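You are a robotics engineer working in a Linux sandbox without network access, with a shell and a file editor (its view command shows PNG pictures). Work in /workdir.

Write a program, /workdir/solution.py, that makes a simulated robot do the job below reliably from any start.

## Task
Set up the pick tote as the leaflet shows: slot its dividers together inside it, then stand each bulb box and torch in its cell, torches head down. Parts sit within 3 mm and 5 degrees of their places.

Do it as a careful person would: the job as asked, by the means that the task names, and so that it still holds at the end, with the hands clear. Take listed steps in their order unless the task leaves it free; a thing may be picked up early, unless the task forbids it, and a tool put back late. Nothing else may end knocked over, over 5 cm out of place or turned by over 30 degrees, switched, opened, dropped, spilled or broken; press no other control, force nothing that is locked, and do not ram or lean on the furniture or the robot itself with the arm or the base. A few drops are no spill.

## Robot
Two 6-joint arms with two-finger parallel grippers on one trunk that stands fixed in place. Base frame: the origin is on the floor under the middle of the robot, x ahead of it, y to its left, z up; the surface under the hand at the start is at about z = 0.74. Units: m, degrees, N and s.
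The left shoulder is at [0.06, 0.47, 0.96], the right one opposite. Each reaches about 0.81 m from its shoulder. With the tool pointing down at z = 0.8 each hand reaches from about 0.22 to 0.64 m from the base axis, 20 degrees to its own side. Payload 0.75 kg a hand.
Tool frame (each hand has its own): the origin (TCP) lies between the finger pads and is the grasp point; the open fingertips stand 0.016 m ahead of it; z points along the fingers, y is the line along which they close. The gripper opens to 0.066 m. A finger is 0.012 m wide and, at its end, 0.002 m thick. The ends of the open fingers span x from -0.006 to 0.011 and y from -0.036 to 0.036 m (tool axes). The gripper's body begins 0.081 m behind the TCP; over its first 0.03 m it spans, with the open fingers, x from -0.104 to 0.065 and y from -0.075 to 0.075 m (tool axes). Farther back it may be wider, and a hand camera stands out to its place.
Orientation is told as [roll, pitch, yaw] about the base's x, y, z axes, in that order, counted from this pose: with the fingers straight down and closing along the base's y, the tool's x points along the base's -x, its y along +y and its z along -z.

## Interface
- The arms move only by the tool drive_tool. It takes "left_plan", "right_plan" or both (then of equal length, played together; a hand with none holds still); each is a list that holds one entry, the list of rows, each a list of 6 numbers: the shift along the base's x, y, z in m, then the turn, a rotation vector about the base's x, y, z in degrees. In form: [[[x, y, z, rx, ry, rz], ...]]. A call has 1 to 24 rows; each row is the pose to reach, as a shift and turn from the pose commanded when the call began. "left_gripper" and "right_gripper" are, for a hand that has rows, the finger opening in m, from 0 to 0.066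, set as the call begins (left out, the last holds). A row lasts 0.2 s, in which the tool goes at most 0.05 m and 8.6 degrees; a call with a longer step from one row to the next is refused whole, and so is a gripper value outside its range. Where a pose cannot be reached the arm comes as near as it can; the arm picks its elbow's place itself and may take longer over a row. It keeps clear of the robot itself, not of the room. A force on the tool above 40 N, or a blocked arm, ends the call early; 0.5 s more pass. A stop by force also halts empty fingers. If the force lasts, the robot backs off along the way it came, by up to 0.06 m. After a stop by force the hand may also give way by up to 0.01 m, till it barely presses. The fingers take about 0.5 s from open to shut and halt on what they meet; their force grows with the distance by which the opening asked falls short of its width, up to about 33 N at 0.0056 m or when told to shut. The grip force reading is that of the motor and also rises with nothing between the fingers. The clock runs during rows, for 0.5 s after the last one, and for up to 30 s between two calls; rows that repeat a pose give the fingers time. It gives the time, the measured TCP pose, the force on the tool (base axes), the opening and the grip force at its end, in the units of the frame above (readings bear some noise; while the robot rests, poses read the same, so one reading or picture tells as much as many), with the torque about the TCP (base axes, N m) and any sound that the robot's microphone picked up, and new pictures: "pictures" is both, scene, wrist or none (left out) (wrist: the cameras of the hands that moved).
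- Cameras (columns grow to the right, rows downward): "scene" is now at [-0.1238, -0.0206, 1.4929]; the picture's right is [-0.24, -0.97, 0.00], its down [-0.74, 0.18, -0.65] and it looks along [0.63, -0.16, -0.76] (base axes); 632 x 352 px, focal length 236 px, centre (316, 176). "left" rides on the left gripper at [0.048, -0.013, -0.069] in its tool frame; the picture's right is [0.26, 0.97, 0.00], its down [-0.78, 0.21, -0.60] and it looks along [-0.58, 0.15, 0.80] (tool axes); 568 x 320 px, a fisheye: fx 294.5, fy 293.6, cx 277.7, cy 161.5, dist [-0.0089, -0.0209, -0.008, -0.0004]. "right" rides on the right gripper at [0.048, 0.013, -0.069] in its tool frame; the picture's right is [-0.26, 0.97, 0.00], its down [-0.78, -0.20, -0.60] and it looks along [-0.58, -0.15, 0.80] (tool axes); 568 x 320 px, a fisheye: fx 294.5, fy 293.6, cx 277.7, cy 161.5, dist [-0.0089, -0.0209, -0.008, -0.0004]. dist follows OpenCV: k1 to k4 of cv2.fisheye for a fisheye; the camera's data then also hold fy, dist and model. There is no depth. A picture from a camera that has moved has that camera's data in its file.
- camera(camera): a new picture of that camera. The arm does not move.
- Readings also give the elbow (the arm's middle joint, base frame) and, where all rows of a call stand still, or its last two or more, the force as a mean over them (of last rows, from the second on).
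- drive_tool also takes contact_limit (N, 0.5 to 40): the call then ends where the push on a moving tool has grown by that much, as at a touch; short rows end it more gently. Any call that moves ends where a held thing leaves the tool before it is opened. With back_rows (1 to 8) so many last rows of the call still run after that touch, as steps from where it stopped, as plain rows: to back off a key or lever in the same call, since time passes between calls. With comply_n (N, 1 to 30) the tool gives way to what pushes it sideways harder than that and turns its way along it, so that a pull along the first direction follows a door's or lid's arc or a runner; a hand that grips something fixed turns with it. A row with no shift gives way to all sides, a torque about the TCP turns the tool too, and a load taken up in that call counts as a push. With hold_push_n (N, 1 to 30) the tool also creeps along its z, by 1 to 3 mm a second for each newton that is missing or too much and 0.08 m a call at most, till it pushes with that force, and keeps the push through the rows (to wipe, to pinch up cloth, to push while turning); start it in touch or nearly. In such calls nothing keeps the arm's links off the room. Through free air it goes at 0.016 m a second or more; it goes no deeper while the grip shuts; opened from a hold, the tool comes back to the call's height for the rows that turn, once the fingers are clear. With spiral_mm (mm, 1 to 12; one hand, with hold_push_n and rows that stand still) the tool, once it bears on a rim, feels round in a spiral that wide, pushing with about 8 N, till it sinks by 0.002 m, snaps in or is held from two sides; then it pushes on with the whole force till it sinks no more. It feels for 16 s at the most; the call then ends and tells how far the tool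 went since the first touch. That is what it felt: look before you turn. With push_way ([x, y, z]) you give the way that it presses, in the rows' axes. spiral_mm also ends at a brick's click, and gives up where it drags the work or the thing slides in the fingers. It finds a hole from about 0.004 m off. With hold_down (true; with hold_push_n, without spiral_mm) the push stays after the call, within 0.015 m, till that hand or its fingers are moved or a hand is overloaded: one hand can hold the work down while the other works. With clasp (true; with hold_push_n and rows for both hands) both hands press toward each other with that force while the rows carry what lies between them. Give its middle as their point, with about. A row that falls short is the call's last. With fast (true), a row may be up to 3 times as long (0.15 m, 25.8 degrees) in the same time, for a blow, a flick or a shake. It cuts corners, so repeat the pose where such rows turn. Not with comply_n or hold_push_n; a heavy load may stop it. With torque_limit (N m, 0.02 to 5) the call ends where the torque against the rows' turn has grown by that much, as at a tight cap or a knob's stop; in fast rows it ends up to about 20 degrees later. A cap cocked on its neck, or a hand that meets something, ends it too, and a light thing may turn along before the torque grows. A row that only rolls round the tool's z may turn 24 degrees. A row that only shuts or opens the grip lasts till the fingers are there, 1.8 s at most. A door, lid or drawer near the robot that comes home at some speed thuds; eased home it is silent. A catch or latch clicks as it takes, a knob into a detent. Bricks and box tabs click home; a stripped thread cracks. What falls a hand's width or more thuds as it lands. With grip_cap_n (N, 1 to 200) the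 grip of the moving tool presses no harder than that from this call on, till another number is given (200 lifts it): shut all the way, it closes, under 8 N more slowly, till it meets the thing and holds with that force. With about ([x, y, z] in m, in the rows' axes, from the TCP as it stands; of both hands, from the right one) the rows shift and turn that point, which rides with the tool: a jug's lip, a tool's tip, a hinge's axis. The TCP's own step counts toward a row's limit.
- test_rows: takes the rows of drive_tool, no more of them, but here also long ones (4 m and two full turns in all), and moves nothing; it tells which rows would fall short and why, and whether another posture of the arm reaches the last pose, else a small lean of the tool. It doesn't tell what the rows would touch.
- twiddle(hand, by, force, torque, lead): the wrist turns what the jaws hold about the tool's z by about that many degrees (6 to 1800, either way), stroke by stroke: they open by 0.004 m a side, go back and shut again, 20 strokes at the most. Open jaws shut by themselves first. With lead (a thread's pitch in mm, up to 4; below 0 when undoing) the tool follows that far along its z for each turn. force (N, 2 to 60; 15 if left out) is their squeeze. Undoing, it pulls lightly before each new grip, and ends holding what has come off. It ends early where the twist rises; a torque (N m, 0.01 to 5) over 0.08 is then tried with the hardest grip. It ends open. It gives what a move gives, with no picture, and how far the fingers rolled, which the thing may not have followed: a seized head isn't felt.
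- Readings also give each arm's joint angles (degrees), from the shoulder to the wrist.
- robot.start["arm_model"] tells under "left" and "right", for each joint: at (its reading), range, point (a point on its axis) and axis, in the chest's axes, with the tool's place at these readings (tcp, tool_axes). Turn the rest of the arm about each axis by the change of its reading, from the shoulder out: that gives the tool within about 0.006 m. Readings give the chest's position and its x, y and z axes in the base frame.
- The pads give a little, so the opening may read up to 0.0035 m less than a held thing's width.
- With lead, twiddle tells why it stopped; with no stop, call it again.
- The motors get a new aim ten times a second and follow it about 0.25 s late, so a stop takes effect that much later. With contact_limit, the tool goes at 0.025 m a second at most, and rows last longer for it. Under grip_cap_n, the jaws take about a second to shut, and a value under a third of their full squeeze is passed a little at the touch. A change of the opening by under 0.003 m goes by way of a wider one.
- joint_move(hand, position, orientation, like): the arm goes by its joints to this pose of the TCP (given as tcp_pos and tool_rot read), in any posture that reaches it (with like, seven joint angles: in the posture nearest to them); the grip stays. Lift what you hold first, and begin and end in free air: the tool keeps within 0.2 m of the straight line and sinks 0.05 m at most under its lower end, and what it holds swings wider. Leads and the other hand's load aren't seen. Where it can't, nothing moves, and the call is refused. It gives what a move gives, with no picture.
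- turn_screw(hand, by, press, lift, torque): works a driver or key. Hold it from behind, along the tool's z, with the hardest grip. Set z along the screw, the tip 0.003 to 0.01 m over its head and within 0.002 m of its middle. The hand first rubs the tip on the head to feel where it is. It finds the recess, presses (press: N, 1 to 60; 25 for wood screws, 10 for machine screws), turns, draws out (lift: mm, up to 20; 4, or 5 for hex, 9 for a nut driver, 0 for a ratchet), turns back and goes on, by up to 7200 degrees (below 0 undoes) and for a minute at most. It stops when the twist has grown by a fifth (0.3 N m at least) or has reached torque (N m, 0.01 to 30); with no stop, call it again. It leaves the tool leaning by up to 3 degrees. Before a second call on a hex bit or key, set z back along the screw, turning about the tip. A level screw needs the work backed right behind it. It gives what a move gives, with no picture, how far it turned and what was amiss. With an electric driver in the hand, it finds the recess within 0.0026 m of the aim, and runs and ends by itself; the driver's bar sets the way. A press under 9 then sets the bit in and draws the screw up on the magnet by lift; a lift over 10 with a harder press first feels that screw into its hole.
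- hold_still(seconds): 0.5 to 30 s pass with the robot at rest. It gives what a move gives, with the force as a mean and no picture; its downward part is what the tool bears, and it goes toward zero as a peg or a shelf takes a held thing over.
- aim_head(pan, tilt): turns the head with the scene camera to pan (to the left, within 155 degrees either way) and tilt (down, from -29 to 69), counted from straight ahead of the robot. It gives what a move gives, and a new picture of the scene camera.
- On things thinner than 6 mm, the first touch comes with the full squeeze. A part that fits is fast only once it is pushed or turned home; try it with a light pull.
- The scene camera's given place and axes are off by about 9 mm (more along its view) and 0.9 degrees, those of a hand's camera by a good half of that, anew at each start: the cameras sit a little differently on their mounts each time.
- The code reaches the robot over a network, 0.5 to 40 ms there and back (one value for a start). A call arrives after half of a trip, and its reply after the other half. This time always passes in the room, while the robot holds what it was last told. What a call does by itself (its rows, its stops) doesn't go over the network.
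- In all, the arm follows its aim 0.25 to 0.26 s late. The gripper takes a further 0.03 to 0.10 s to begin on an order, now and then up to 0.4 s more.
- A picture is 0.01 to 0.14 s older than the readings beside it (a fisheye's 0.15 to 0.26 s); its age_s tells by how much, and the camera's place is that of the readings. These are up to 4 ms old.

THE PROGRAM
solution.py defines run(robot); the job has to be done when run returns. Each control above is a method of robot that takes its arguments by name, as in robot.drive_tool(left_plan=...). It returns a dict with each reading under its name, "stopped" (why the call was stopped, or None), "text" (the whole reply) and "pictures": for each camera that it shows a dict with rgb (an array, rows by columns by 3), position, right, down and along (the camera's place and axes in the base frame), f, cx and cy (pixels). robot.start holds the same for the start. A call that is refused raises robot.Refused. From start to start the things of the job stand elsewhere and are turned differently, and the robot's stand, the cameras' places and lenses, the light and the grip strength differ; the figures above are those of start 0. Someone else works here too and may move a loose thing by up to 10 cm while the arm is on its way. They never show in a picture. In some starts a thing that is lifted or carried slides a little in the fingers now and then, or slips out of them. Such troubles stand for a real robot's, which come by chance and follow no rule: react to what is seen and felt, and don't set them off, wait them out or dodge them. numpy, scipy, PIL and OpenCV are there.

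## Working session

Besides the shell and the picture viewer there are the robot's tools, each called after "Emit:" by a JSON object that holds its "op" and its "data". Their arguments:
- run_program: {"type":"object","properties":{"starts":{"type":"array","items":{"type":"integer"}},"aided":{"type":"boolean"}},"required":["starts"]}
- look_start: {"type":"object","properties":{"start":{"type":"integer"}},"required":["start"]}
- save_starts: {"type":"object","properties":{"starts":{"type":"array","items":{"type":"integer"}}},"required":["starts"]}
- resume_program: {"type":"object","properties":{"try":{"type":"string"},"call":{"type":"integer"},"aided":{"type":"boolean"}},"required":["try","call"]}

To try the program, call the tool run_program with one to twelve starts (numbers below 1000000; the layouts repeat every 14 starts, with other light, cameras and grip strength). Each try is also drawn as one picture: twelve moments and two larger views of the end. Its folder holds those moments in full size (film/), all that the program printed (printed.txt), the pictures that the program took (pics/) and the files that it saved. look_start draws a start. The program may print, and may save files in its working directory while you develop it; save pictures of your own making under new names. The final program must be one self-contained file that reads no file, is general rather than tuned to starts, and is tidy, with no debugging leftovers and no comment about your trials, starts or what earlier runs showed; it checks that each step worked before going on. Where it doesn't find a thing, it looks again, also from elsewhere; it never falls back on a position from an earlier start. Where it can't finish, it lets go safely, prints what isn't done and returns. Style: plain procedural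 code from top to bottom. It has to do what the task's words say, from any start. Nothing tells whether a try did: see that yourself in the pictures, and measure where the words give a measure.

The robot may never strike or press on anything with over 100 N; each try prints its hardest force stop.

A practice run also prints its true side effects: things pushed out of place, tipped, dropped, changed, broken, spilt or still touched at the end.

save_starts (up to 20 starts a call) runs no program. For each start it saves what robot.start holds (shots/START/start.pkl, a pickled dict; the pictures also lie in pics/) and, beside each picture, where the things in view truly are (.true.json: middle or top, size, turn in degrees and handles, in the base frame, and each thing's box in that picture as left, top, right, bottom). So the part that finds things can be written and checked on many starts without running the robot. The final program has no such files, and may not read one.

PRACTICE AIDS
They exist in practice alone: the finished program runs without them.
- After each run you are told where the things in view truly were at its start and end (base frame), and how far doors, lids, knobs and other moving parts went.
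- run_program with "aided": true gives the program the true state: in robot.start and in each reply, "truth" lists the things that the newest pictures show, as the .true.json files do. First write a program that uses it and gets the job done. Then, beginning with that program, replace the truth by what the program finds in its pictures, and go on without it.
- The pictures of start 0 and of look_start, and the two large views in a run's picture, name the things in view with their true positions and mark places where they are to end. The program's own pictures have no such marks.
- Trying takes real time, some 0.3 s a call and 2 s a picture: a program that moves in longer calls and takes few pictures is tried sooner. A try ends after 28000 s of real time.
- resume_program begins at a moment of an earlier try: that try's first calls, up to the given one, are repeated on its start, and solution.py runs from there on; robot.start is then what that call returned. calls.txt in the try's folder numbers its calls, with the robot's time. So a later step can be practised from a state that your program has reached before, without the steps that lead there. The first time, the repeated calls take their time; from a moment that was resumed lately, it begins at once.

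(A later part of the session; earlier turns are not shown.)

```bash
cd /workdir && sed -n 481,930p solution.py
```

```text
        keep, contrast = keep & (contrast > 0), np.full(len(keep), 0.3)
    keep &= (contrast > 0.2) & (length(colour[0] - colour[1]) < 8) & (length(colour[3] - colour[2]) < 8)
    return dict(points=points[keep], pixels=pixels[keep], along=along[keep], across=across[keep],
                change=unit(change[keep]), contrast=contrast[keep])


def edge_profiles(view, edges, reach):
    """Pixel by pixel across each expected edge point: how far off an edge of the right colours lies, and how strong it is."""
    steps = np.arange(-reach - 2.0, reach + 3)
    grid = (edges["pixels"][:, None, None] + steps[:, None, None] * edges["across"][:, None, None]
            + np.array([-1.2, 0, 1.2])[:, None] * edges["along"][:, None, None])
    colour = sample(view["image"], grid).mean(2)
    change = colour[:, 2:] - colour[:, :-2]
    slope = length(change) if "any_colour" in view else np.einsum("nsk,nk->ns", change, edges["change"])
    strength = slope / (colour[:, 1:-1].mean(2) + 12) * (sample(view["clear"], grid[:, 1:-1, 1]) > 0)
    before, top, after, strength = slope[:, :-2], slope[:, 1:-1], slope[:, 2:], strength[:, 1:-1]
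    fine = np.clip(0.5 * (before - after) / np.minimum(before - 2 * top + after, -1e-6), -0.6, 0.6)
    return steps[2:-2] + fine, strength * (top >= before) * (top > after) * (strength > 0.07)


def find_edges(view, edges, reach):
    """For each expected edge point, how many pixels across it the edge lies, and how sure that is."""
    offsets, strength = edge_profiles(view, edges, reach)
    score = np.minimum(strength / (0.6 * edges["contrast"][:, None]), 1) * np.exp(-1.4 * (offsets / (reach + 0.5)) ** 2)
    best = np.arange(len(score)), score.argmax(1)
    return offsets[best], np.minimum(strength[best] / 0.3, 1)


def edge_slopes(view, edges, pivot):
    """How the edge points move across themselves in the picture when they are nudged about the pivot."""
    points = edges["points"]
    slopes = ((project(view, points + 1e-5 * np.eye(3)[:, None]) - edges["pixels"]) * edges["across"]).sum(-1).T / 1e-5
    return np.hstack([slopes, np.cross(points - pivot, slopes)])


def fit_edges(mover, views, targets, things, doubt, reaches, prior=None):
    """Moves a thing or a view till the targets' edges lie on those in the pictures.

    doubt is the covariance of the mover's pose about prior. Returns the number of edge points that agree, the number
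    expected, and the weight (inverse covariance) that the pictures give to the pose.
    """
    prior = mover["pose"] if prior is None else prior
    sign, hold = -1 if "image" in mover else 1, inverse(doubt)
    for reach in reaches:
        found = []
        for view in views:
            edges = expected_edges(view, targets, things)
            found.append(np.c_[(*find_edges(view, edges, reach), sign * edge_slopes(view, edges, mover["pose"][:3, 3]))])
        found = np.vstack(found)
        slack = np.hypot(1, SHAPE_ERROR * length(found[:, 2:5]))
        error, sure, slopes, step = found[:, 0] / slack, found[:, 1], found[:, 2:] / slack[:, None], np.zeros(6)
        for k in range(6):
            scale = max(0.6, reach / 2.5 * 0.75 ** k)
            trust = sure / (1 + ((error - slopes @ step) / scale) ** 2) ** 2 / (2 * scale) ** 2
            weight = (slopes.T * trust) @ slopes
            step = np.linalg.solve(weight + hold, (slopes.T * trust) @ error + hold @ offset(prior, mover["pose"]))
        mover["pose"] = nudge(mover["pose"], step)
    return int(((sure > 0) & (np.abs(error - slopes @ step) < 0.9)).sum()), len(error), weight


# ---------------------------------------------------------------- searching by colour

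HUES = dict(red=(-22, 7), orange=(9, 25), wood=(25, 38.5), yellow=(38.5, 58), green=(85, 165), blue=(196, 236), purple=(244, 300))
LOOKS = list(HUES) + ["dark", "grey", "bright"]

# How well a pixel of each look agrees with a surface of each tint.
AGREES = dict(tote=dict(dark=1, grey=-0.5, bright=-1, wood=-1, yellow=-1),
              board=dict(grey=1, bright=0.6, dark=-1, wood=-1, yellow=-1),
              wood=dict(wood=1, grey=-0.7, bright=-0.3, dark=-0.2),
              white=dict(bright=1, grey=0.2, wood=-1, yellow=-1, dark=-0.3),
              yellow=dict(yellow=1, grey=-0.7, bright=-0.7, dark=-0.7, wood=-0.5),
              black=dict(dark=0.7, grey=-0.5, bright=-0.7, wood=-0.7, red=-0.5, green=-0.5),
              handle=dict(blue=1, grey=-0.5, bright=-0.5, wood=-0.7, dark=-0.3),
              tape=dict(wood=0.1, grey=-0.5, blue=-0.5),
              paper=dict(bright=1, grey=-0.3, wood=-1, dark=-0.3),
              **{name: {name: 1, "wood": -0.7, "grey": -0.4, "bright": -0.3, "dark": -0.2}
                 for name in ("blue", "orange", "purple", "red", "green")})
AGREEMENT = np.array([[AGREES[tint.split("_")[0]].get(look, 0) for look in LOOKS] for tint in COLOURS], np.float32)


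def ramp(value, low, high):
    return np.clip((value - low) / (high - low), 0, 1)


def neutral_colour(pixels):
    """The colour of the grey board among these pixels."""
    pixels = pixels[(pixels.max(1) < 1.15 * pixels.min(1)) & (pixels.max(1) > 70)]
    return np.median(pixels, 0) if len(pixels) > 20 else np.full(3, 110.0)


def classify(view, neutral):
    """Stores for each pixel how much it has of each look."""
    image = (view["image"] / neutral * [0.975, 1, 0.985]).astype(np.float32)
    hue, saturation, value = cv2.split(cv2.cvtColor(image, cv2.COLOR_RGB2HSV))
    hue = np.where(hue > 320, hue - 360, hue) - 12 * (saturation - 0.6)
    colourful = ramp(saturation * value / (value + 0.06), 0.24, 0.37)
    looks = [colourful * ramp(hue, low - 1.5, low + 1.5) * ramp(hue, high + 1.5, high - 1.5) for low, high in HUES.values()]
    dark = np.maximum(ramp(value, 0.7, 0.55), ramp(image[..., 2] / (image[..., 0] + 0.01), 1.07, 1.13) * ramp(value, 1.1, 0.9))
    bright = ramp(value, 1.2, 1.4)
    looks += [(1 - colourful) * share for share in (dark, (1 - dark) * (1 - bright), (1 - dark) * bright)]
    view["looks"], view["neutral"] = np.stack(looks, -1) * view["clear"][..., None], neutral


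def agreement_maps(view, tints, blur=0.0):
    maps = {tint: view["looks"] @ AGREEMENT[tint] for tint in np.unique(tints)}
    return {tint: cv2.GaussianBlur(image, (0, 0), blur) if blur else image for tint, image in maps.items()}


def colour_score(view, maps, patches, poses):
    """For each pose of the patches in the camera's frame, the area that agrees with the picture less the area that doesn't."""
    poses = poses.astype(np.float32)
    local = carried(poses, patches["points"].astype(np.float32))
    facing = np.maximum(-(unit(local) * (patches["normals"].astype(np.float32) @ poses[:, :3, :3].swapaxes(1, 2))).sum(-1), 0)
    pixels, weight = to_pixels(view, local), facing * patches["patch"]
    return sum((sample(image, pixels[:, patches["point_tints"] == tint]) * weight[:, patches["point_tints"] == tint]).sum(1)
               for tint, image in maps.items())


def anneal(score, guesses, jitter, rounds=8, keep=12, brood=8):
    """Random search from a population of guesses. jitter is a square root of the first round's covariance."""
    values = score(guesses)
    for k in range(rounds):
        best = np.argsort(-values)[:keep]
        children = np.repeat(guesses[best], brood, 0)
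        children += RANDOM.normal(size=children.shape) @ jitter.T * 0.75 ** k * RANDOM.uniform(0.3, 1.3, (len(children), 1))
        guesses, values = np.vstack([guesses[best], children]), np.r_[values[best], score(children)]
    return guesses[values.argmax()], values.max()


def flat_poses(places, z):
    return shift(places[..., 0], places[..., 1], z) @ spin("z", places[..., 2])


def scene_patches(things, eye):
    """Patches of the things, in the world frame, that are not hidden from this eye. Small things count for more."""
    points = np.vstack([carried(t["pose"], t["shape"]["points"]) for t in things])
    normals = np.vstack([t["shape"]["normals"] @ t["pose"][:3, :3].T for t in things])
    tints = np.concatenate([t["shape"]["point_tints"] for t in things])
    area = np.concatenate([np.full(len(t["shape"]["points"]), t["shape"]["patch"]) for t in things])
    seen = cast(things, eye, unit(points - eye))[0] > length(points - eye) - 0.003
    return dict(points=points[seen], normals=normals[seen], point_tints=tints[seen], patch=np.sqrt(area[seen]))


def search_camera(view, things, doubt):
    """Moves the view, within its doubt, to where the colours of the things agree best with the picture."""
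    prior, root = view["pose"], np.linalg.cholesky(doubt)
    patches = scene_patches(things, prior[:3, 3])
    fair = 0.7 * view["clear"].astype(np.float32)
    steps, scale = np.vstack([np.zeros(6), RANDOM.normal(size=(400, 6))]), 0.6
    for blur in (5.0, 1.5):
        maps = {tint: image - fair for tint, image in agreement_maps(view, patches["point_tints"], blur).items()}
        step, _ = anneal(lambda s: colour_score(view, maps, patches, inverse(nudge(prior, s @ root.T))) - 0.003 * (s * s).sum(1),
                         steps, scale * np.eye(6), 7)
        steps, scale = step + 0.15 * RANDOM.normal(size=(60, 6)), 0.15
    view["pose"] = nudge(prior, root @ step)


# ---------------------------------------------------------------- room for the arms

CELL, GRID = 0.0015, (700, 1300)
GRID_CORNER = np.array([0.0, -0.975])
BASE_PLATE = (0.165, 0.6, 0.855)
PAD = np.array([0.0035, 0.0, 0.009])
HAND_BLOCKS = [(-0.03, 0.03, -0.076, 0.076, -0.1, -0.075), (-0.106, -0.055, -0.024, 0.024, -0.135, -0.085),
               (0.037, 0.066, -0.028, 0.028, -0.09, -0.06), (-0.033, 0.033, -0.03, 0.03, -0.225, -0.1)]


def height_map(things):
    """The top of everything on the table, and of the robot's own base, on a grid."""
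    heights = np.full(GRID, TABLE_Z, np.float32)
    heights[:round(BASE_PLATE[0] / CELL), np.abs(np.arange(GRID[1]) * CELL + GRID_CORNER[1]) < BASE_PLATE[1]] = BASE_PLATE[2]
    for thing in things:
        if thing["kind"] == "table":
            continue
        for corners, planes in zip(thing["shape"]["parts"], thing["shape"]["planes"].swapaxes(0, 1)):
            corners, planes = carried(thing["pose"], corners), planes @ inverse(thing["pose"])
            cells = np.clip(((corners[:, :2] - GRID_CORNER) / CELL).round().astype(np.int32), 0, np.array(GRID) - 1)
            low, high = cells.min(0), cells.max(0) + 1
            inside = np.zeros(high - low, np.uint8)
            cv2.fillConvexPoly(inside, cv2.convexHull((cells - low)[:, ::-1].copy()), 1)
            x, y = np.mgrid[low[0]:high[0], low[1]:high[1]] * CELL + GRID_CORNER[:, None, None]
            top = np.full(x.shape, corners[:, 2].max())
            for a, b, c, d in planes[planes[:, 2] > 0.2]:
                top = np.minimum(top, -(a * x + b * y + d) / c)
            window = heights[low[0]:high[0], low[1]:high[1]]
            window[:] = np.maximum(window, top * inside)
    return {0: heights}


def ground_map(things):
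    """The level on which things stand: the table, the board and the floor of the tote."""
    return height_map(of_kind(things, "board") + [dict(tote, shape=TOTE_FLOOR) for tote in of_kind(things, "tote")])


def depth_under(room, points, margin):
    """How far points lie under the tops of things that have been grown by a margin in mm."""
    if margin not in room:
        size = 2 * round(margin / 1000 / CELL) + 1
        kernel = cv2.getStructuringElement(cv2.MORPH_ELLIPSE if size < 12 else cv2.MORPH_RECT, (size, size))
        room[margin] = cv2.dilate(room[0], kernel) + margin / 1000
    cells = ((points[..., :2] - GRID_CORNER.astype(np.float32)) / np.float32(CELL) + 0.5).astype(np.int32)
    return room[margin][np.clip(cells[..., 0], 0, GRID[0] - 1), np.clip(cells[..., 1], 0, GRID[1] - 1)] - points[..., 2]


def finger_points(opening):
    levels = np.r_[np.linspace(0.0158, -0.03, 11), -0.04, -0.05, -0.064]
    x0, x1, t0, t1 = (np.interp(-levels, -FINGER[:, 0], FINGER[:, k]) for k in range(1, 5))
    return np.vstack([np.c_[x, side * (opening / 2 + t), levels] for side in (-1, 1) for x in (x0, x1) for t in (t0, t1)])


def hand_points():
    points = []
    for extent in HAND_BLOCKS:
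        axes = [np.linspace(a, b, int((b - a) / 0.024) + 2) for a, b in zip(extent[::2], extent[1::2])]
        points += [p for p in itertools.product(*axes) if any(c in (axis[0], axis[-1]) for c, axis in zip(p, axes))]
    return np.array(points)


HAND_POINTS = hand_points()
HAND_TIPS = np.array([(0, 0, 0.016), (0, 0.076, -0.09), (0, -0.076, -0.09), (-0.106, 0, -0.11), (0.066, 0, -0.07)])


def touches(room, poses, points, margin):
    return (depth_under(room, carried(poses.astype(np.float32), points.astype(np.float32)), margin) > 0).any(-1)


def arm_touches(room, arm, joints):
    """Whether the forearm comes near a thing, or the hand near the arm's own base."""
    elbow, wrist, tool = arm_poses(arm["hand"], joints, arm["calibration"])
    line = np.linspace(elbow[..., :3, 3], wrist[..., :3, 3], 6, axis=-2)
    from_base = length(carried(tool, HAND_TIPS)[..., :2] - SHOULDER[arm["hand"]][:2])
    return (depth_under(room, line, 48) > 0).any(-1) | (from_base < 0.14).any(-1)


def path_is_free(room, arm, path):
    """Whether the arm, and what it holds, passes well clear of everything."""
    tools = arm_poses(arm["hand"], path, arm["calibration"])[2]
    points = np.vstack([HAND_POINTS, finger_points(arm["opening"])[::3]])
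    if arm["load"] is not None:
        points = np.vstack([points, carried(arm["in_hand"], arm["load"]["shape"]["points"][::2])])
    return not (touches(room, tools, points, arm["margin"]).any() or arm_touches(room, arm, path).any())


# ---------------------------------------------------------------- moving the arms

WIDE_OPEN = 0.066
SIDEWAYS_FIRST = np.array([1, 1, 0.35])
FRICTION = np.array([0.33, 0.75, 0.4, 0.15, 0.15, 0.3])


def make_arm(robot, hand):
    """aim is what the motors were told; the joints come to rest at aim + sag + trim - friction * way."""
    arm = dict(robot=robot, hand=hand, calibration=NOMINAL, doubt=np.diag(DOUBT ** 2), sights=[], mounts=[],
               fix=np.eye(4), aim=None, aim_known=False, margin=40, load=None, in_hand=None, other=None, watched=False, lost_tote=False,
               servo=np.c_[np.zeros(6), FRICTION], servo_doubt=np.tile(np.diag([0.15, 0.12]) ** 2, (6, 1, 1)))
    take_reply(arm, robot.start)
    return arm


def take_reply(arm, reply):
    arm["reply"] = reply
    arm["joints"] = joints_for(arm["hand"], read_tool(arm["hand"], reply))
    arm["opening"] = reply[arm["hand"] + "_grip_width"]
    if arm["load"] is not None:
        arm["load"]["pose"] = tool_pose(arm) @ arm["in_hand"]


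def tool_pose(arm):
    return arm["fix"] @ arm_poses(arm["hand"], arm["joints"], arm["calibration"])[2]


def joints_to(arm, tool):
    return joints_for(arm["hand"], inverse(arm["fix"]) @ tool, arm["calibration"])


def sag(joints):
    """Degrees by which the soft joints give way under the arm's weight."""
    _, upper, elbow, roll, pitch, _ = np.radians(np.moveaxis(joints, -1, 0))
    sin, cos = np.sin(upper + elbow), np.cos(upper + elbow)
    at_elbow = 3.3 * sin + 0.59 * (sin * np.cos(pitch) + cos * np.sin(pitch) * np.cos(roll))
    return np.stack([0 * sin, 0.16 * (at_elbow + 5.79 * np.sin(upper + 0.196)), 0.2 * at_elbow,
                     -0.62 * sin * np.sin(pitch) * np.sin(roll),
                     0.59 * (cos * np.sin(pitch) + sin * np.cos(pitch) * np.cos(roll)), 0 * sin], -1)


def lag(arm, joints, way):
    """Reading less aim, once the joints have come to rest after moving this way."""
    return sag(joints) + arm["servo"][:, 0] - arm["servo"][:, 1] * way


def learn_lag(arm, way):
    for j in np.nonzero(np.abs(way) > 0.99)[0]:
        terms, doubt = np.array([1, -way[j]]), arm["servo_doubt"][j] + np.diag([0.05, 0.02]) ** 2
        surprise = (arm["joints"] - arm["aim"] - lag(arm, arm["joints"], way))[j]
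        gain = doubt @ terms / (terms @ doubt @ terms + 0.17 ** 2)
        arm["servo"][j] += gain * np.clip(surprise, -0.6, 0.6)
        arm["servo_doubt"][j] = doubt - np.outer(gain, terms @ doubt)


def step_sizes(hand, path):
    """Each step of a path of joints, as a share of the longest that a row may be."""
    tools = arm_poses(hand, path)[2]
    steps = offset(tools[1:], tools[:-1])
    return np.maximum(length(steps[:, :3]) / 0.05, np.degrees(length(steps[:, 3:])) / 8.6)


def refined(path, pieces):
    return np.vstack([np.linspace(a, b, n + 1)[1:] for a, b, n in zip(path, path[1:], pieces)])


def timed(hand, corners, speed):
    """Rows along a path of joints that set off and arrive gently; speed is a share of the top speed."""
    path = np.vstack([corners[:1], refined(corners, np.abs(np.diff(corners, axis=0)).max(1).astype(int) // 3 + 1)])
    covered = np.r_[0, np.cumsum(step_sizes(hand, path) + 1e-6)] / speed
    full = int(np.ceil(max(covered[-1] - 1.4, 0)))
    shares = np.cumsum([0.5] + [1] * full + [0.55, 0.25, 0.1] if covered[-1] > 0.7 else [0.75, 0.25])
    return np.stack([np.interp(shares / shares[-1] * covered[-1], covered, column) for column in path.T], 1)


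def send(arm, aims, **options):
    """Plays motor aims as rows. Returns why the robot stopped early, or None."""
    hand = arm["hand"]
    for _ in range(3):
        aims = np.vstack([arm["aim"], aims])
        aims = refined(aims, (step_sizes(hand, aims) / 0.93).astype(int) + 1)
    for rows in np.array_split(aims, (len(aims) + 23) // 24):
        steps = offset(arm_poses(hand, rows)[2], arm_poses(hand, arm["aim"])[2])
        steps[:, 3:] = np.degrees(steps[:, 3:])
        take_reply(arm, arm["robot"].drive_tool(**{hand + "_plan": [steps.tolist()]}, **options))
        arm["aim"] = rows[-1]
        stopped = arm["reply"]["stopped"] or ("fell short" if np.abs(arm["joints"] - arm["aim"])[:5].max() > 7 else None)
        if stopped:
            arm["aim"], arm["aim_known"] = arm["joints"] - lag(arm, arm["joints"], 0), False
            return stopped
    return None


def follow(arm, corners, speed=0.6, free=True, **options):
    """Takes the joints through these corners, allowing for sag and friction. free says that nothing is touched."""
    path = timed(arm["hand"], np.vstack([arm["joints"], corners]), speed)
    trailing, aims = arm["joints"], []
    for joints in path:
        trailing = np.clip(trailing, joints - 0.1, joints + 0.1)
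        way = (joints - trailing) / 0.1
        aims.append(joints - lag(arm, joints, way))
    stopped = send(arm, aims + aims[-1:], **options)
    if free and not stopped and arm["aim_known"]:
        learn_lag(arm, way)
    return stopped


def straight(arm, start, goal):
    """Joints along a straight line between two tool poses."""
    step = offset(goal, start)
    count = int(length(step[:3]) / 0.012 + length(step[3:]) / 0.08) + 1
    return np.clip(joints_to(arm, nudge(start, np.outer(np.arange(1, count + 1) / count, step))), LOWEST - 6, HIGHEST + 3)


def glide(arm, goal, speed=0.3, **options):
    return follow(arm, straight(arm, tool_pose(arm), goal), speed, **options)


def come_down(arm, goal, **options):
    """Goes to a tool pose from straight above it, or from as high above it as the arm reaches."""
    above = shift(z=np.linspace(max(tool_pose(arm)[2, 3] - goal[2, 3], 0), 0, 16)) @ goal
    top = above[min((joint_room(joints_to(arm, above)) < -3).nonzero()[0].max(initial=-1) + 1, len(above) - 1)]
    stopped = length(offset(top, tool_pose(arm))[:2]) > 0.012 and glide(arm, top, 0.25, **options)
    return stopped or glide(arm, goal, 0.25, **options)


def settle(arm, goal, points, tolerance, tries=5):
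    """Corrects the arm till these points, given in the tool frame, are where the goal has them. Returns why it was stopped, or None."""
    for _ in range(tries):
        miss = length((carried(goal, points) - carried(tool_pose(arm), points)) * SIDEWAYS_FIRST).max()
        stopped = miss > tolerance and glide(arm, goal, 0.15)
        if stopped or miss <= tolerance:
            return stopped or None
    return None


def set_fingers(arm, opening, **options):
    return send(arm, [arm["aim"]] * 3, **{arm["hand"] + "_gripper": float(opening)}, **options)


def take_aim(arm, joints):
    """Goes by the joints to a pose in free air, which also makes the motors' aim known."""
    tool = arm_poses(arm["hand"], joints)[2]
    turn = Rotation.from_matrix((tool @ TOOL_DOWN)[:3, :3]).as_euler("xyz", degrees=True)
    signs = np.where([1, 0, 0, 1, 0, 1], -SIDE[arm["hand"]], 1)
    take_reply(arm, arm["robot"].joint_move(hand=arm["hand"], position=tool[:3, 3].tolist(), orientation=turn.tolist(),
                                            like=np.insert(joints * signs, 2, 0).tolist()))
    arm["aim"], arm["aim_known"] = joints, not arm["reply"]["stopped"]


def joints_near(arm, tool):
    """Joints for a tool pose, which is drawn in toward the shoulder, at the same height, if it is out of reach."""
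    inward = unit((SHOULDER[arm["hand"]] - tool[:3, 3] + HAND_LENGTH * tool[:3, 2]) * [1, 1, 0])
    joints = joints_to(arm, shift(*np.outer(inward, np.arange(0, 0.3, 0.003))) @ tool)
    return np.clip(joints[(joints[:, 2] > LOWEST[2]).argmax()], LOWEST, HIGHEST)


def way_up(room, arm, joints):
    """Joints that take the tool straight up from here till the hand and its load are clear of everything."""
    tool, path = arm["fix"] @ arm_poses(arm["hand"], joints, arm["calibration"])[2], [joints]
    for rise in np.arange(0.015, 0.3, 0.015):
        if path_is_free(room, arm, np.array(path[-1:])):
            return np.array(path + [joints_near(arm, shift(z=rise + 0.01) @ tool)])
        path.append(joints_near(arm, shift(z=rise) @ tool))


def way_across(room, arm, start, goal):
    """Corners of a free path between two clear postures, by way of a higher one where the direct path is blocked."""
    middle = (start + goal) / 2
    higher = [middle + [0, -back, bend, 0, 0, 0] for back in (6, 12, 20, 30, 45) for bend in (0, back / 2, back)]
    detours = [[]] + [[via] for via in higher]
    detours += [[np.r_[start[0], via[1:3], start[3:]], np.r_[goal[0], via[1:3], goal[3:]]] for via in higher]
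    for detour in detours + [[np.r_[end[0], PARKED[1:3], end[3:]] for end in (start, goal)]]:
        corners = np.clip([start, *detour, goal], LOWEST - 6, HIGHEST + 3)
        if path_is_free(room, arm, refined(corners, [24] * len(corners))):
            break
    return corners


def airspace(arm, things):
    """The room for long moves, which stay higher than any loose thing can be, wherever it is."""
    return {0: np.maximum(height_map(without(things, arm["load"]))[0], BOARD_Z + HEIGHT["torch"])}


def rise(arm, things):
    rising = way_up(airspace(arm, things), arm, arm["joints"])
    stopped = follow(arm, rising, 0.35) if len(rising) > 2 else None
    if not arm["aim_known"]:
        take_aim(arm, arm["joints"] - lag(arm, arm["joints"], 0))
    return stopped


def travel(arm, things, goal, **options):
    """Up, and across to the lowest clear pose over the goal's joints."""
    stopped, room = rise(arm, things), airspace(arm, things)
    arm["fix"] = np.eye(4)
    corners = way_across(room, arm, way_up(room, arm, arm["joints"])[-1], way_up(room, arm, goal)[-1])
    return stopped or follow(arm, corners, 0.75 if arm["load"] is None else 0.55, **options)


PARKED = np.array([0, -28, 108, 0, 85, 0])


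def park(arm, things):
    if np.abs(arm["joints"] - PARKED).max() > 8:
```

```bash
cd /workdir && sed -n 931,1480p solution.py
```

```text
        travel(arm, things, PARKED)


# ---------------------------------------------------------------- finding the kit and calibrating the arms

KIT = ("table", "board", "tote", "long", "short")
HEAD_DOUBT = spread(9, 9, 12, 1, 1, 1)


def make_kit(pose):
    return ([make_thing("table", table_shape(), pose), make_thing("board", board_shape(), pose),
             make_thing("tote", tote_shape(), pose @ shift(TOTE_AHEAD))]
            + [make_thing(kind, long_shape() if kind == "long" else short_shape(), pose @ shift(x, y), "yellow" if kind == "long" else "white")
               for kind, x, y in STANDS])


def head_view(picture):
    view = make_view(picture)
    view["clear"] = cv2.erode(view["clear"], np.ones((7, 7)), borderValue=0)
    return view


def board_colour(view, things):
    """The board's colour in this view, from the pixels that should show it."""
    pixels = np.stack(np.mgrid[0:view["clear"].shape[1]:6, 0:view["clear"].shape[0]:6], -1).reshape(-1, 2)
    pixels = pixels[view["clear"][pixels[:, 1], pixels[:, 0]] > 0]
    x, y = pixels[cast(things, view["pose"][:3, 3], rays_of(view, pixels))[1] == TINT["board"]].T
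    return view["image"][y, x]


def search_flat(view, patches, z, xs, ys, yaws):
    """The place on the table where these patches agree best with the view, and the share of them that agrees."""
    maps, to_camera = agreement_maps(view, patches["point_tints"], 1.0), inverse(view["pose"])

    def score(places, maps=maps):
        poses = to_camera @ flat_poses(places, z)
        return colour_score(view, maps, patches, poses) / length(poses[:, :3, 3]) ** 2

    guesses = np.array(list(itertools.product(xs, ys, yaws)), float)
    place, value = anneal(score, guesses, np.diag([0.012, 0.012, 5]), 9)
    whole = score(place[None], {tint: np.ones_like(maps[tint]) for tint in maps})
    return flat_poses(place, z), value / max(whole[0], 1e-9)


def find_kit(picture):
    """The kit as the head camera sees it, and that view set right against it; None if the kit isn't in the picture."""
    view = head_view(picture)
    things = make_kit(shift(0.45, 0, BOARD_Z))
    classify(view, neutral_colour(board_colour(view, things)))
    patches = scene_patches(things, view["pose"][:3, 3])
    patches["points"] = patches["points"] - things[0]["pose"][:3, 3]
    pose, share = search_flat(view, patches, BOARD_Z, np.arange(0.33, 0.6, 0.03), np.arange(-0.33, 0.34, 0.03), (-12, 0, 12))
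    if share < 0.35:
        return None
    things = make_kit(pose)
    fit_edges(view, [view], things, things, HEAD_DOUBT, (4, 3, 2, 2))
    classify(view, neutral_colour(board_colour(view, things)))
    return things, view


def find_surroundings(view, things):
    """The leaflet, the tape gun and the label feeder, which the arms have to keep clear of."""
    x, y = things[0]["pose"][:2, 3]
    found = []
    for kind, shape, xs, ys, yaws in (("leaflet", leaflet_shape(), (0.15, 0.4), (-0.35, 0.35), (-15, 0, 15)),
                                      ("gun", tape_gun_shape(), (0.0, 0.4), (-0.75, -0.42), range(-180, 180, 20)),
                                      ("feeder", feeder_shape(), (0.0, 0.3), (0.45, 0.7), (0,))):
        pose, share = search_flat(view, shape, TABLE_Z, x + np.arange(*xs, 0.025), y + np.arange(*ys, 0.025), yaws)
        if share > 0.12:
            found.append(make_thing(kind, shape, pose, "blue" if kind == "gun" else None))
            fit_edges(found[-1], [view], found[-1:], things + found, spread(8, 8, 0.1, 0.05, 0.05, 2), (3, 2))
    return found


def fit_fingers(arm, views):
    """Finds how the camera sits on the hand, from the outline that the open fingers have in all of its pictures."""
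    view = dict(views[0], pose=camera_mount(arm["hand"], NOMINAL))
    brightest = np.max([v["image"].max(2) for v in views], 0)
    labels = cv2.connectedComponents((brightest > 0.68 * np.median(brightest[:60])).astype(np.uint8))[1]
    outline = cv2.GaussianBlur((labels == np.bincount(labels[:60].ravel())[1:].argmax() + 1) * np.float32(150), (0, 0), 1.5)
    view["clear"] = cv2.erode(view["clear"], np.ones((7, 7)), borderValue=0)
    tips = make_thing("fingers", make_shape(finger_parts(WIDE_OPEN, FINGER[:2])), np.eye(4))
    things = [make_thing("fingers", make_shape(finger_parts(WIDE_OPEN)), np.eye(4)),
              make_thing("backdrop", make_shape([block(-3, 3, -3, 3, 0.2, 0.3, "white")]), np.eye(4))]
    prior, doubt = view["pose"], np.diag(DOUBT[MOUNT] ** 2)
    for image, reaches in ((outline, (70, 50, 35, 20, 10, 5)), (brightest, (4, 2, 2))):
        view["image"] = np.dstack([image] * 3)
        agree, expected, weight = fit_edges(view, [view], [tips], things, doubt, reaches, prior)
    if agree < 0.6 * expected:
        return False
    arm["mounts"] = [(view["pose"], weight @ inverse(np.eye(6) + spread(0.15, 0.15, 0.15, 0.05, 0.05, 0.05) @ weight))]
    calibrate(arm)
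    return True


def raw_view(arm):
    """A picture from the hand, once the arm has come to rest."""
    take_reply(arm, arm["robot"].hold_still(seconds=0.5))
    return dict(make_view(arm["robot"].camera(camera=arm["hand"])["pictures"][arm["hand"]]), joints=arm["joints"])


def place_view(arm, view):
    """Puts a hand camera's view where the arm's model has it, and returns the covariance of that pose."""
    poses, slopes = camera_slopes(arm["hand"], view["joints"][None], arm["calibration"])
    view["pose"] = arm["fix"] @ poses[0]
    return slopes[0] @ arm["doubt"] @ slopes[0].T + 1.5 * MODEL_NOISE


def anchor(arm, view, things):
    """Fits a hand camera's view to the kit and, if it fits well, adds it to the arm's calibration."""
    doubt = place_view(arm, view)
    prior, landmarks = view["pose"], of_kind(without(things, arm["load"]), "board", "tote", "long", "short")
    blur = 294 * np.sqrt(np.trace(doubt[3:, 3:]) + np.trace(doubt[:3, :3]) / 0.25 ** 2)
    starts = [prior]
    if blur > 4:
        search_camera(view, of_kind(things, *KIT), doubt)
        starts = [shift(y=y) @ view["pose"] for y in (0, -0.003, 0.003)]
    fits = []
    for start in starts:
        view["pose"] = start
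        fits.append((*fit_edges(view, [view], landmarks, things, doubt, (5, 4, 3, 2, 2) if blur > 4 else (4, 3, 2), prior), view["pose"]))
        if fits[-1][0] > 0.85 * fits[-1][1]:
            break
    agree, expected, weight, view["pose"] = max(fits, key=lambda fit: fit[0] / (fit[1] + 1))
    good = agree > (max(150, 0.62 * expected) if blur > 4 else max(30, 0.5 * expected))
    if not good:
        view["pose"] = prior
    elif all(np.abs(joints - view["joints"]).max() > 12 for joints, _, _ in arm["sights"]):
        alone = nudge(view["pose"], np.linalg.solve(weight + 1e-3 * inverse(doubt), np.linalg.solve(doubt, offset(view["pose"], prior))))
        arm["sights"].append((view["joints"], alone, weight))
        calibrate(arm)
    return good


def viewpoints(arm, things, target, distance):
    """Joints from which the hand camera sees the target past the fingers, and the direction in which it looks."""
    yaw, pitch, roll = np.array(list(itertools.product(range(0, 360, 20), (-35, -20, -5, 10), (-25, 0, 25)))).T
    tools = spin("z", yaw) @ spin("y", pitch) @ spin("x", roll) @ TOOL_DOWN
    mount = camera_mount(arm["hand"], arm["calibration"])
    sight = mount[:3, :3] @ unit(np.array([0, -0.27, 1]))
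    tools[:, :3, 3] = target - tools[:, :3, :3] @ (mount[:3, 3] + distance * sight)
    joints = joints_for(arm["hand"], tools, arm["calibration"])
    room = height_map(without(things, arm["load"]))
    good = (joint_room(joints) > 3) & (tools[:, 2, 3] > 0.86 + arm["margin"] / 1000) & (tools[:, 0, 3] > 0.18)
    good &= ~touches(room, tools, np.vstack([HAND_POINTS, finger_points(WIDE_OPEN)]), arm["margin"]) & ~arm_touches(room, arm, joints)
    return joints[good], tools[good, :3, :3] @ sight


def calibration_views(arm, things, spots):
    """Pictures of these spots on the board, from postures that differ as much as they can."""
    views = []
    for x, y, distance in spots:
        joints, _ = viewpoints(arm, things, carried(things[0]["pose"], np.array([[x, y, 0.02]]))[0], distance)
        joints = joints[np.abs(joints[:, 5]) < 130]
        if len(joints):
            before = np.array([view["joints"] for view in views] + [PARKED])
            novelty = length((joints[:, None] - before) * [1, 1, 1, 1, 1, 0.35]).min(1)
            travel(arm, things, joints[novelty.argmax()], **{arm["hand"] + "_gripper": WIDE_OPEN})
            views.append(raw_view(arm))
    return views


def calibrate_arm(arm, things):
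    """Measures the arm against the kit. Returns the views that it took, or None if that failed."""
    side = SIDE[arm["hand"]]
    spots = [(0, 0.04 * side, 0.3), (0, 0, 0.26), (0.02, 0.08 * side, 0.25), (-0.02, -0.03 * side, 0.3),
             (0, 0.15 * side, 0.28), (0.05, 0.25 * side, 0.33), (-0.03, 0.27 * side, 0.3)]
    for _ in range(3):
        views = calibration_views(arm, things, spots + RANDOM.normal(0, 0.01, (len(spots), 3)))
        arm.update(calibration=NOMINAL, sights=[], mounts=[])
        if len(views) > 3 and fit_views(arm, things, views):
            arm["margin"] = 14
            return views
    return None


def fit_views(arm, things, views):
    if not fit_fingers(arm, views):
        return False
    for view in views:
        place_view(arm, view)
        mask_fingers(view, camera_mount(arm["hand"], arm["calibration"]), WIDE_OPEN)
    arm["neutral"] = neutral_colour(np.vstack([board_colour(view, things) for view in views]))
    for view in views:
        classify(view, arm["neutral"])
    missed = [view for view in views if not anchor(arm, view, things)]
    missed = [view for view in missed if not anchor(arm, view, things)]
    for view in views:
        place_view(arm, view)
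    return len(missed) <= 2 and len(views) - len(missed) > 3


# ---------------------------------------------------------------- finding the loose things

# The leaflet's cells from left to right: the back row, then the front row.
ROWS = [("box", PITCH / 2, ("blue", "blue", "orange", "purple")), ("torch", -PITCH / 2, ("red", "green", "green", "red"))]
SEARCH_GRID = np.mgrid[0.19:0.86:0.012, -0.76:0.76:0.012, 0.76:0.84:0.025]
SEARCH_POINTS = SEARCH_GRID.reshape(3, -1).T


def middle(thing):
    return thing["pose"][:3, 3] + thing["pose"][:3, 2] * HEIGHT[thing["kind"]] / 2


def rested(thing, ground, poses):
    """The poses, raised or lowered till the thing touches the ground."""
    return shift(z=depth_under(ground, carried(poses, thing["shape"]["corners"]), 0).max(-1)) @ poses


def lying_poses(thing, ground, places):
    """Poses for rows of: x and y of the middle, height above the ground, heading, tilt and roll."""
    x, y, lift, turn, tilt, roll = places.T
    poses = shift(x, y) @ spin("z", turn) @ spin("y", tilt) @ spin("z", roll - turn) @ shift(z=-HEIGHT[thing["kind"]] / 2)
    return shift(z=np.maximum(lift, 0)) @ rested(thing, ground, poses)


def cropped(view, point, radius):
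    """The part of a view round a point, or None if it doesn't show that."""
    local = (point - view["pose"][:3, 3]) @ view["pose"][:3, :3]
    pixel, half = to_pixels(view, local), radius * view["focal"][0] / length(local) * 1.2 + 3
    left, top = np.maximum(pixel - half, 0).astype(int)
    right, bottom = np.maximum(pixel + half, 0).astype(int)
    part = dict(view, centre=view["centre"] - [left, top], distance=length(local),
                **{key: view[key][top:bottom, left:right] for key in ("looks", "clear")})
    return part if local[2] > 0.02 and part["clear"].sum() > 0.4 * half ** 2 else None


def hidden_share(view, thing, others, distance):
    """Where in a view other things would hide this one, or could be taken for it."""
    height, width = view["clear"].shape
    step = max(2, height * width // 12000)
    pixels = np.stack(np.meshgrid(np.arange(step / 2, width, step), np.arange(step / 2, height, step)), -1) - 0.5
    depth, _, _, who = cast(others, view["pose"][:3, 3], rays_of(view, pixels.reshape(-1, 2)))
    alike = np.array([other["colour"] == thing["colour"] for other in others] + [False])[who].reshape(pixels.shape[:2])
    alike = cv2.dilate(alike.astype(np.uint8), np.ones((3, 3))) > 0
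    hidden = alike | (depth.reshape(alike.shape) < distance - 0.025)
    return cv2.resize(hidden.astype(np.float32), (width, height))


def likely_places(thing, views, others, count):
    """The few separate points at which the views agree best on the thing's colour."""
    votes, voters = np.zeros(len(SEARCH_POINTS)), np.full(len(SEARCH_POINTS), 1.0)
    for view in views:
        pixels, ways = project(view, SEARCH_POINTS), SEARCH_POINTS - view["pose"][:3, 3]
        vote = sample(view["looks"] @ AGREEMENT[TINT[thing["colour"]]], pixels) * (ways @ view["pose"][:3, 2] > 0.03)
        some = np.nonzero(vote > 0)[0]
        depth, _, _, who = cast(others, view["pose"][:3, 3], unit(ways[some]))
        alike = np.array([other["colour"] == thing["colour"] for other in others] + [False])[who]
        vote[some[alike | (depth < length(ways[some]))]] = 0
        votes += np.where(vote > 0, vote, 0.15 * vote)
        voters += np.abs(vote)
    votes[inside(of_kind(others, "leaflet"), SEARCH_POINTS, -0.012)] = 0
    plan = cv2.GaussianBlur(np.maximum(votes / voters, 0).reshape(SEARCH_GRID.shape[1:]).sum(2), (0, 0), 0.8)
    places = []
    while len(places) < count and plan.max() > 0.06:
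        peak = np.unravel_index(plan.argmax(), plan.shape)
        places.append(np.r_[SEARCH_GRID[:2, peak[0], peak[1], 0], 0.785])
        patches = cv2.connectedComponents((plan > 0.5 * plan.max()).astype(np.uint8))[1]
        sprawl = (patches == patches[peak]) & ((patches == patches[peak]).sum() > 90)
        plan[sprawl | (length(SEARCH_GRID[:2, :, :, 0].T - places[-1][:2]).T < 0.055)] = 0
    return places


def colour_judge(thing, views, others, point, radius):
    """A function that tells, for poses of the thing near this point, how much of it agrees with the views, or how much could."""
    shape, parts = thing["shape"], []
    for view in sorted(filter(None, (cropped(view, point, radius) for view in views)), key=lambda part: part["distance"])[:8]:
        weight = (1 - hidden_share(view, thing, others, view["distance"])) * view["clear"] * min(0.3 / view["distance"], 1.5)
        maps = {tint: (image * weight).astype(np.float32) for tint, image in agreement_maps(view, shape["point_tints"]).items()}
        parts.append((view, inverse(view["pose"]), maps, {tint: np.abs(image) for tint, image in maps.items()}))
    return lambda poses, whole=False: np.zeros(len(poses)) + 1e3 * sum(
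        colour_score(view, most if whole else maps, shape, to_camera @ poses) for view, to_camera, maps, most in parts)


def search_near(thing, views, others, ground, point):
    """The pose near a point in which the thing agrees best with the views, that agreement, and its share of the most possible."""
    judge = colour_judge(thing, views, others, point, 0.09)
    spots = point[:2] + np.mgrid[-1:2, -1:2].reshape(2, -1).T * 0.016
< truncated lines 279-307 >
...eturn agree / (expected + 5)


def obstacles(things, thing):
    return [other for other in without(things, thing) if other["kind"] not in ("table", "board")]


def search_item(thing, views, things):
    """Looks for a thing all over the table. Returns whether it was found."""
    others, ground = obstacles(things, thing), ground_map(things)
    best = 0
    for point in likely_places(thing, views, others, 6):
        pose, value, share = search_near(thing, views, others, ground, point)
        trial = dict(thing, pose=pose)
        fit = sharpen(trial, views, without(things, thing) + [trial], spread(3, 3, 3, 5, 5, 10)) if share > 0.3 else 0
        merit = share + fit - 3 * inside(others, carried(trial["pose"], thing["shape"]["points"]), 0.004).mean()
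        if merit > max(best, 0.95) and value > 0.15:
            thing["pose"], best = trial["pose"], merit
        if best > 1.35:
            break
    return best > 0


def make_items():
    return [make_thing(kind, (box_shape if kind == "box" else torch_shape)(colour), None, colour)
            for kind, _, colours in ROWS for colour in colours]


def find_items(items, views, things):
    """Adds to things the items that these views show. Those that they don't show, or only poorly, are marked as astray."""
    for thing in of_kind(things, "leaflet", "gun", "feeder"):
        fit_edges(thing, views, [thing], things, spread(15, 10, 0.1, 0.05, 0.05, 3), (14, 8, 4, 2))
    for item in items:
        item["astray"] = not search_item(item, views, things)
        if not item["astray"]:
            things.append(item)
    for item in of_kind(things, "box", "torch"):
        item["astray"] = sharpen(item, views, things, spread(2, 2, 2, 3, 3, 6)) < 0.4


# ---------------------------------------------------------------- planning grips

def grip_poses(alongs, heights, angles, short_by=0.0):
    """Tool poses in a thing's frame. The fingers close along its x and are tilted about that line."""
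    y, z, angle = np.array(list(itertools.product(alongs, heights, angles)), float).T
    return shift(0, y, z) @ spin("x", angle) @ spin("z", 90) @ TOOL_DOWN @ shift(*(-PAD - short_by * UP))


FROM_ABOVE = range(-72, 73, 12)
SIDEWAYS = [side * angle for side in (-1, 1) for angle in (78, 90, 102, 114, 126, 138, 150)]
GRIPS = dict(box=np.vstack([grip_poses([0], (0.083, 0.072, 0.06), FROM_ABOVE), grip_poses([0], (0.07, 0.047), SIDEWAYS),
                            grip_poses([0], (0.083, 0.047, 0.018), SIDEWAYS + [-54, -42, -30, 30, 42, 54], 0.009)]),
             torch=np.vstack([grip_poses([0], (0.092, 0.08, 0.066), FROM_ABOVE), grip_poses([0], (0.085, 0.07, 0.054), SIDEWAYS),
                              grip_poses([0], (0.054,), SIDEWAYS + [-66, -54, -42, 42, 54, 66], 0.004)]),
             long=grip_poses((-0.018, 0.018), [0.041], range(-48, 49, 8)),
             short=grip_poses((-0.03, -0.022, 0.022, 0.03), [0.041], range(-48, 49, 8)))
TURNS = dict(box=np.arange(0, 360, 90), torch=np.arange(0, 360, 15), long=np.array([0, 180]), short=np.array([0, 180]))
FINGER_PLAY = (0.02, 0.013, 0.007)
BACK_OFF = 0.06
REGRIP_COST, HOPELESS = 1.8, 20


def tool_costs(arm, room, thickness, tools, lift=BACK_OFF):
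    """How awkward each tool pose is for gripping or letting go; infinite where it is out of reach or blocked."""
    stages = np.stack([tools, tools @ shift(z=-BACK_OFF), shift(z=lift) @ tools])
    joints = joints_for(arm["hand"], stages, arm["calibration"])
    spare, swing = joint_room(joints).min(0), np.abs(joints - joints[0]).max((0, 2))
    narrow, wide = finger_points(thickness + FINGER_PLAY[2]), finger_points(thickness + FINGER_PLAY[0])
    costs, some = np.full(len(tools), np.inf), np.nonzero((spare > 0) & (swing < 50))[0]
    some = some[~(touches(room, tools[some], narrow, 1) | touches(room, tools[some], HAND_TIPS, 3) | arm_touches(room, arm, joints[0, some]))]
    joints, tools = joints[:, some], tools[some]
    way = (tools @ shift(z=-np.linspace(0, BACK_OFF, 4))[:, None]).astype(np.float32)
    body = carried(way, HAND_POINTS.astype(np.float32))
    close, closer, too_close = ((depth_under(room, body, margin) > 0).any((0, 2)) for margin in (15, 7, 3))
    costs[some] = (np.where(too_close | touches(room, way[1:], narrow[::2], 1).any(0), np.inf, 0) + 1.0 * closer + 0.3 * close
                   + 1.0 * touches(room, tools, narrow, 3) + 0.3 * touches(room, tools, wide, 4)
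                   + 0.4 * ((180 - lean(tools)) / 45) ** 2 + 2 * tools[:, 2, 1] ** 2
                   + ramp(spare[some], 16, 0) ** 2 + ramp(swing[some], 20, 50) + 0.8 * ramp(joints[..., 2].min(0), 60, 24) ** 2)
    return costs


def blind_cost(kind, grips):
    """A box that the hand's camera sees only from one end could tilt in the fingers unnoticed."""
    eye = carried(grips, camera_mount("right", NOMINAL)[None, :3, 3] * [1, 0, 1])[:, 0]
    return 0.5 * ramp(length(eye[:, :2]), 0.044, 0.03) * (kind == "box")


def grip_costs(arm, room, kind, poses, grips, slant=0.78, skew=0):
    """For each pose of a thing and each grip, the cost with the best of the thing's equal turns, and that turn."""
    turns = spin("z", TURNS[kind] + skew)
    turned = poses[:, None] @ turns
    upward = turned[..., 2, :3]
    downward = np.argwhere((upward @ grips[:, :3, 2].T < -0.17) & (np.abs(upward @ grips[:, :3, 1].T) < slant))
    axes = carried(poses, np.outer((0, 0.5, 1), HEIGHT[kind] * UP))
    lifts = np.clip(depth_under(room, axes, 45).max(1) - 0.045 + 0.008, BACK_OFF, 0.12)
    costs = np.full(turned.shape[:2] + (len(grips),), np.inf)
    for batch in range(0, len(downward), 500):
        node, turn, grip = downward[batch:batch + 500].T
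        costs[node, turn, grip] = tool_costs(arm, room, THICKNESS[kind] + abs(skew) / 3000, turned[node, turn] @ grips[grip], lifts[node])
    return costs.min(1) + blind_cost(kind, grips) + abs(skew) / 9, turns[costs.argmin(1)]


def resting_spots(thing, things, room):
    """Free, level places where a thing can be put down between two grips."""
    board = of_kind(things, "board")
    if thing["kind"] in DIVIDERS:
        stands = [board[0]["pose"] @ shift(x, y) for kind, x, y in STANDS if "long" == kind or thing["kind"] == kind]
        return np.reshape([pose for pose in stands if not inside(things, carried(pose, 0.035 * UP[None]), -0.01)[0]], (-1, 4, 4))
    ground, centres = height_map(board), np.mgrid[max(board[0]["pose"][0, 3] - 0.16, 0.27):0.66:0.02, -0.56:0.57:0.02].reshape(2, -1).T
    centres = centres[np.abs(centres[:, 1] - board[0]["pose"][1, 3]) < WELL_ON_TABLE]
    centres = centres[np.argsort(length((centres - board[0]["pose"][:2, 3] * [0.8, 0]) * [1, 0.6]))]
    postures = [(0, 0, roll) for roll in ((0, 22, 45, 68) if thing["kind"] == "box" else (0,))]
    postures += [(turn, 90 if thing["kind"] == "box" else 94, turn + 90) for turn in range(0, 360, 30)]
    spots = []
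    for posture in postures:
        poses = lying_poses(thing, ground, np.array([(x, y, 0, *posture) for x, y in centres]))
        footprint = carried(poses, np.vstack([thing["shape"]["corners"] * [1.35, 1.35, 1.05], thing["shape"]["points"][::6]])) * [1, 1, 0]
        free = depth_under(room, footprint, 18).max(1) - 0.018 - depth_under(ground, footprint, 0).min(1) < 0.002
        for _ in range(22):
            if free.any():
                spots.append(poses[free.argmax()])
                free &= length(centres - centres[free.argmax()]) > 0.075
    return np.reshape(spots, (-1, 4, 4))


def stopovers(arms, things, thing):
    """Resting spots for this kind of thing, and the cost of each for each arm and grip."""
    room = height_map(things)
    spots = resting_spots(thing, things, room)
    table = np.stack([grip_costs(arm, room, thing["kind"], spots, GRIPS[thing["kind"]], 0.1)[0] for arm in arms], 1)
    return spots, table + 0.3 * (lean(spots) > 45)[:, None, None]


def plan_moves(arms, things, thing, spots, table, aside=False):
    """A plan for each place that is open to the thing: the poses on the way with the cost left from each, and the first grip.

    The last resort is to put it back. With aside, the plans only lead to a resting spot.
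    """
    kind, room = thing["kind"], height_map(without(things, thing))
    skews = (0, -11, 11, -22, 22) if kind == "box" else (0,)
    picks = [[grip_costs(arm, room, kind, thing["pose"][None], GRIPS[kind], skew=skew) for arm in arms] for skew in skews]
    pick_costs = np.array([[costs[0] for costs, _ in row] for row in picks]) + thing["grudge"]
    plans = []
    for goal in goal_poses(things, thing):
        direct = onward = 1.5 * np.array([grip_costs(arm, room, kind, goal[None], GRIPS[kind])[0][0] for arm in arms])
        for _ in range(3):
            values = np.minimum(REGRIP_COST + (table + onward).min((1, 2)), 30)
            detour = (table + values[:, None, None]).min(0, initial=np.inf)
            onward = np.minimum(direct, detour)
        total = pick_costs + (detour if aside else onward)
        skew, hand, grip = np.unravel_index(total.argmin(), total.shape)
        plans.append(dict(thing=thing, cost=total.min(), arm=arms[hand], grip=picks[skew][hand][1][0, grip] @ GRIPS[kind][grip],
                          choice=(hand, grip), way=None, poses=np.vstack([goal[None], spots, thing["pose"][None]]),
                          values=np.r_[np.inf if aside else 0, values, 40]))
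    return plans


def plan_put(arm, things, plan):
    """The pose on the way in which the held thing is best put down, and whether that is its place; None if there is none."""
    thing, poses = arm["load"], plan["poses"]
    costs, turns = grip_costs(arm, height_map(without(things, thing)), thing["kind"], poses, inverse(arm["in_hand"])[None])
    total = costs[:, 0] * np.where(plan["values"] == 0, 1.5, 1) + 0.3 * (lean(poses) > 45) + plan["values"]
    best = total.argmin()
    return (poses[best] @ turns[best, 0], best == 0, best) if np.isfinite(total[best]) else None


def goal_poses(things, thing):
    """The places in the tote where this thing belongs and that aren't taken by another."""
    floor = of_kind(things, "tote")[0]["pose"] @ shift(z=FLOOR_Z - BOARD_Z)
    places = dict(long=[floor], short=[floor @ shift(y=y) @ spin("z", 90) for y in (PITCH, 0, -PITCH)])
    for kind, x, colours in ROWS:
        places[kind] = [floor @ shift(x, (1.5 - k) * PITCH) for k, colour in enumerate(colours) if colour == thing["colour"]]
    taken = [other["pose"][:3, 3] for other in of_kind(without(things, thing), thing["kind"]) if other["placed"]]
    return [goal for goal in places[thing["kind"]] if all(length(goal[:3, 3] - point) > 0.02 for point in taken)]


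def plan_clearing(arms, things, plan, ways):
    """A plan that sets aside a neighbour which is in the way of another plan; None if there is none."""
    thing = plan["thing"]
    for other in of_kind(without(things, thing), *ITEMS):
        if not other["placed"] and length(middle(other) - middle(thing)) < 0.2:
            rest = without(things, other)
            freed = min(p["cost"] for p in plan_moves(arms, rest, thing, *ways))
            if freed < min(plan["cost"] - 1.8, HOPELESS) or plan["cost"] > HOPELESS and plan_drag(arms, rest, thing, ways):
                clearing = plan_moves(arms, things, other, *stopovers(arms, things, other), aside=True)[0]
                if clearing["cost"] < HOPELESS:
                    return clearing
    return None


def loose_grips(thing):
    """Tool poses with which the open fingers pass a lying thing, be it askew or leaning, and the cost of each."""
    along, short_by, tilt, skew, roll, turn = np.array(list(itertools.product(
        (0.021, 0.034, 0.047, 0.06, 0.074), (0.003, 0.009), range(-60, 61, 6), range(-30, 31, 10), range(-30, 31, 10), (90, -90)))).T
    turned = thing["pose"] @ spin("z", TURNS[thing["kind"]])
    tools = (turned[turned[:, 2, 1].argmax()] @ shift(z=along) @ spin("z", roll) @ spin("y", skew) @ spin("x", tilt - 90)
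             @ spin("z", turn) @ TOOL_DOWN @ shift(-PAD[0], 0, -PAD[2] - short_by))
    passes = ~touches(height_map([thing]), tools, finger_points(WIDE_OPEN), 2)
    return tools[passes], (np.hypot(skew, roll) / 12 + 100 * short_by)[passes]


def plan_drag(arms, things, thing, ways):
    """A plan that pinches a lying thing anyhow and draws it toward where it can be gripped properly; None if there is none."""
    if lean(thing["pose"]) < 60 or thing["drags"] >= 5:
        return None
    others = without(things, thing)
    room, points = height_map(others), carried(thing["pose"], thing["shape"]["points"])
    allowed = np.maximum(depth_under(room, points, 4), 0.004) + 0.003
    plans, (tools, slack) = [], loose_grips(thing)
    for arm in arms:
        costs = slack + tool_costs(arm, room, WIDE_OPEN - FINGER_PLAY[2], tools)
        some = np.argsort(costs)[:30]
        for reach, turn in itertools.product((0.05, 0.1, 0.15, 0.2), range(0, 360, 15)):
            way, outward = spin("z", turn)[:3, 0] * reach, middle(thing) - SHOULDER[arm["hand"]]
            gain = length(outward) - length(outward + way)
            if gain < 0.025 or abs((middle(thing) + way)[1] - of_kind(things, "board")[0]["pose"][1, 3]) > WELL_ON_TABLE:
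                continue
            if (depth_under(room, points + np.linspace(0, way, 20)[:, None], 4) > allowed).any():
                continue
            total = costs[some] + tool_costs(arm, room, WIDE_OPEN - FINGER_PLAY[2], shift(*way) @ tools[some])
            if np.isfinite(total).any():
                onward = min(p["cost"] for p in plan_moves(arms, others, dict(thing, pose=shift(*way) @ thing["pose"]), *ways))
                plans.append(dict(thing=thing, arm=arm, grip=inverse(thing["pose"]) @ tools[some[total.argmin()]], way=way,
                                  cost=total.min() + min(onward, 10) + 12 * (reach - gain)))
    return min(plans, key=lambda plan: plan["cost"], default=None)


def next_move(arms, things, waiting):
    """Shares out the places among alike things at the least cost, and returns the plan for the most awkward thing, or None."""
    options, ways = [], stopovers(arms, things, waiting[0])
    for colour in sorted({thing["colour"] for thing in waiting}):
        plans = [plan_moves(arms, things, thing, *ways) for thing in waiting if thing["colour"] == colour]
        shares = itertools.permutations(range(len(plans[0])), len(plans))
        share = min(shares, key=lambda share: sum(min(row[k]["cost"], 50) for row, k in zip(plans, share)))
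        options += [row[k] for row, k in zip(plans, share)]
    for plan in sorted(options, key=lambda plan: -plan["cost"]):
        first = plan["cost"] > HOPELESS and plan_drag(arms, things, plan["thing"], ways)
        first = first or plan["cost"] > 3 and plan_clearing(arms, things, plan, ways)
        if first or plan["cost"] < HOPELESS:
            return first or plan
    return None


# ---------------------------------------------------------------- keeping track of things
```

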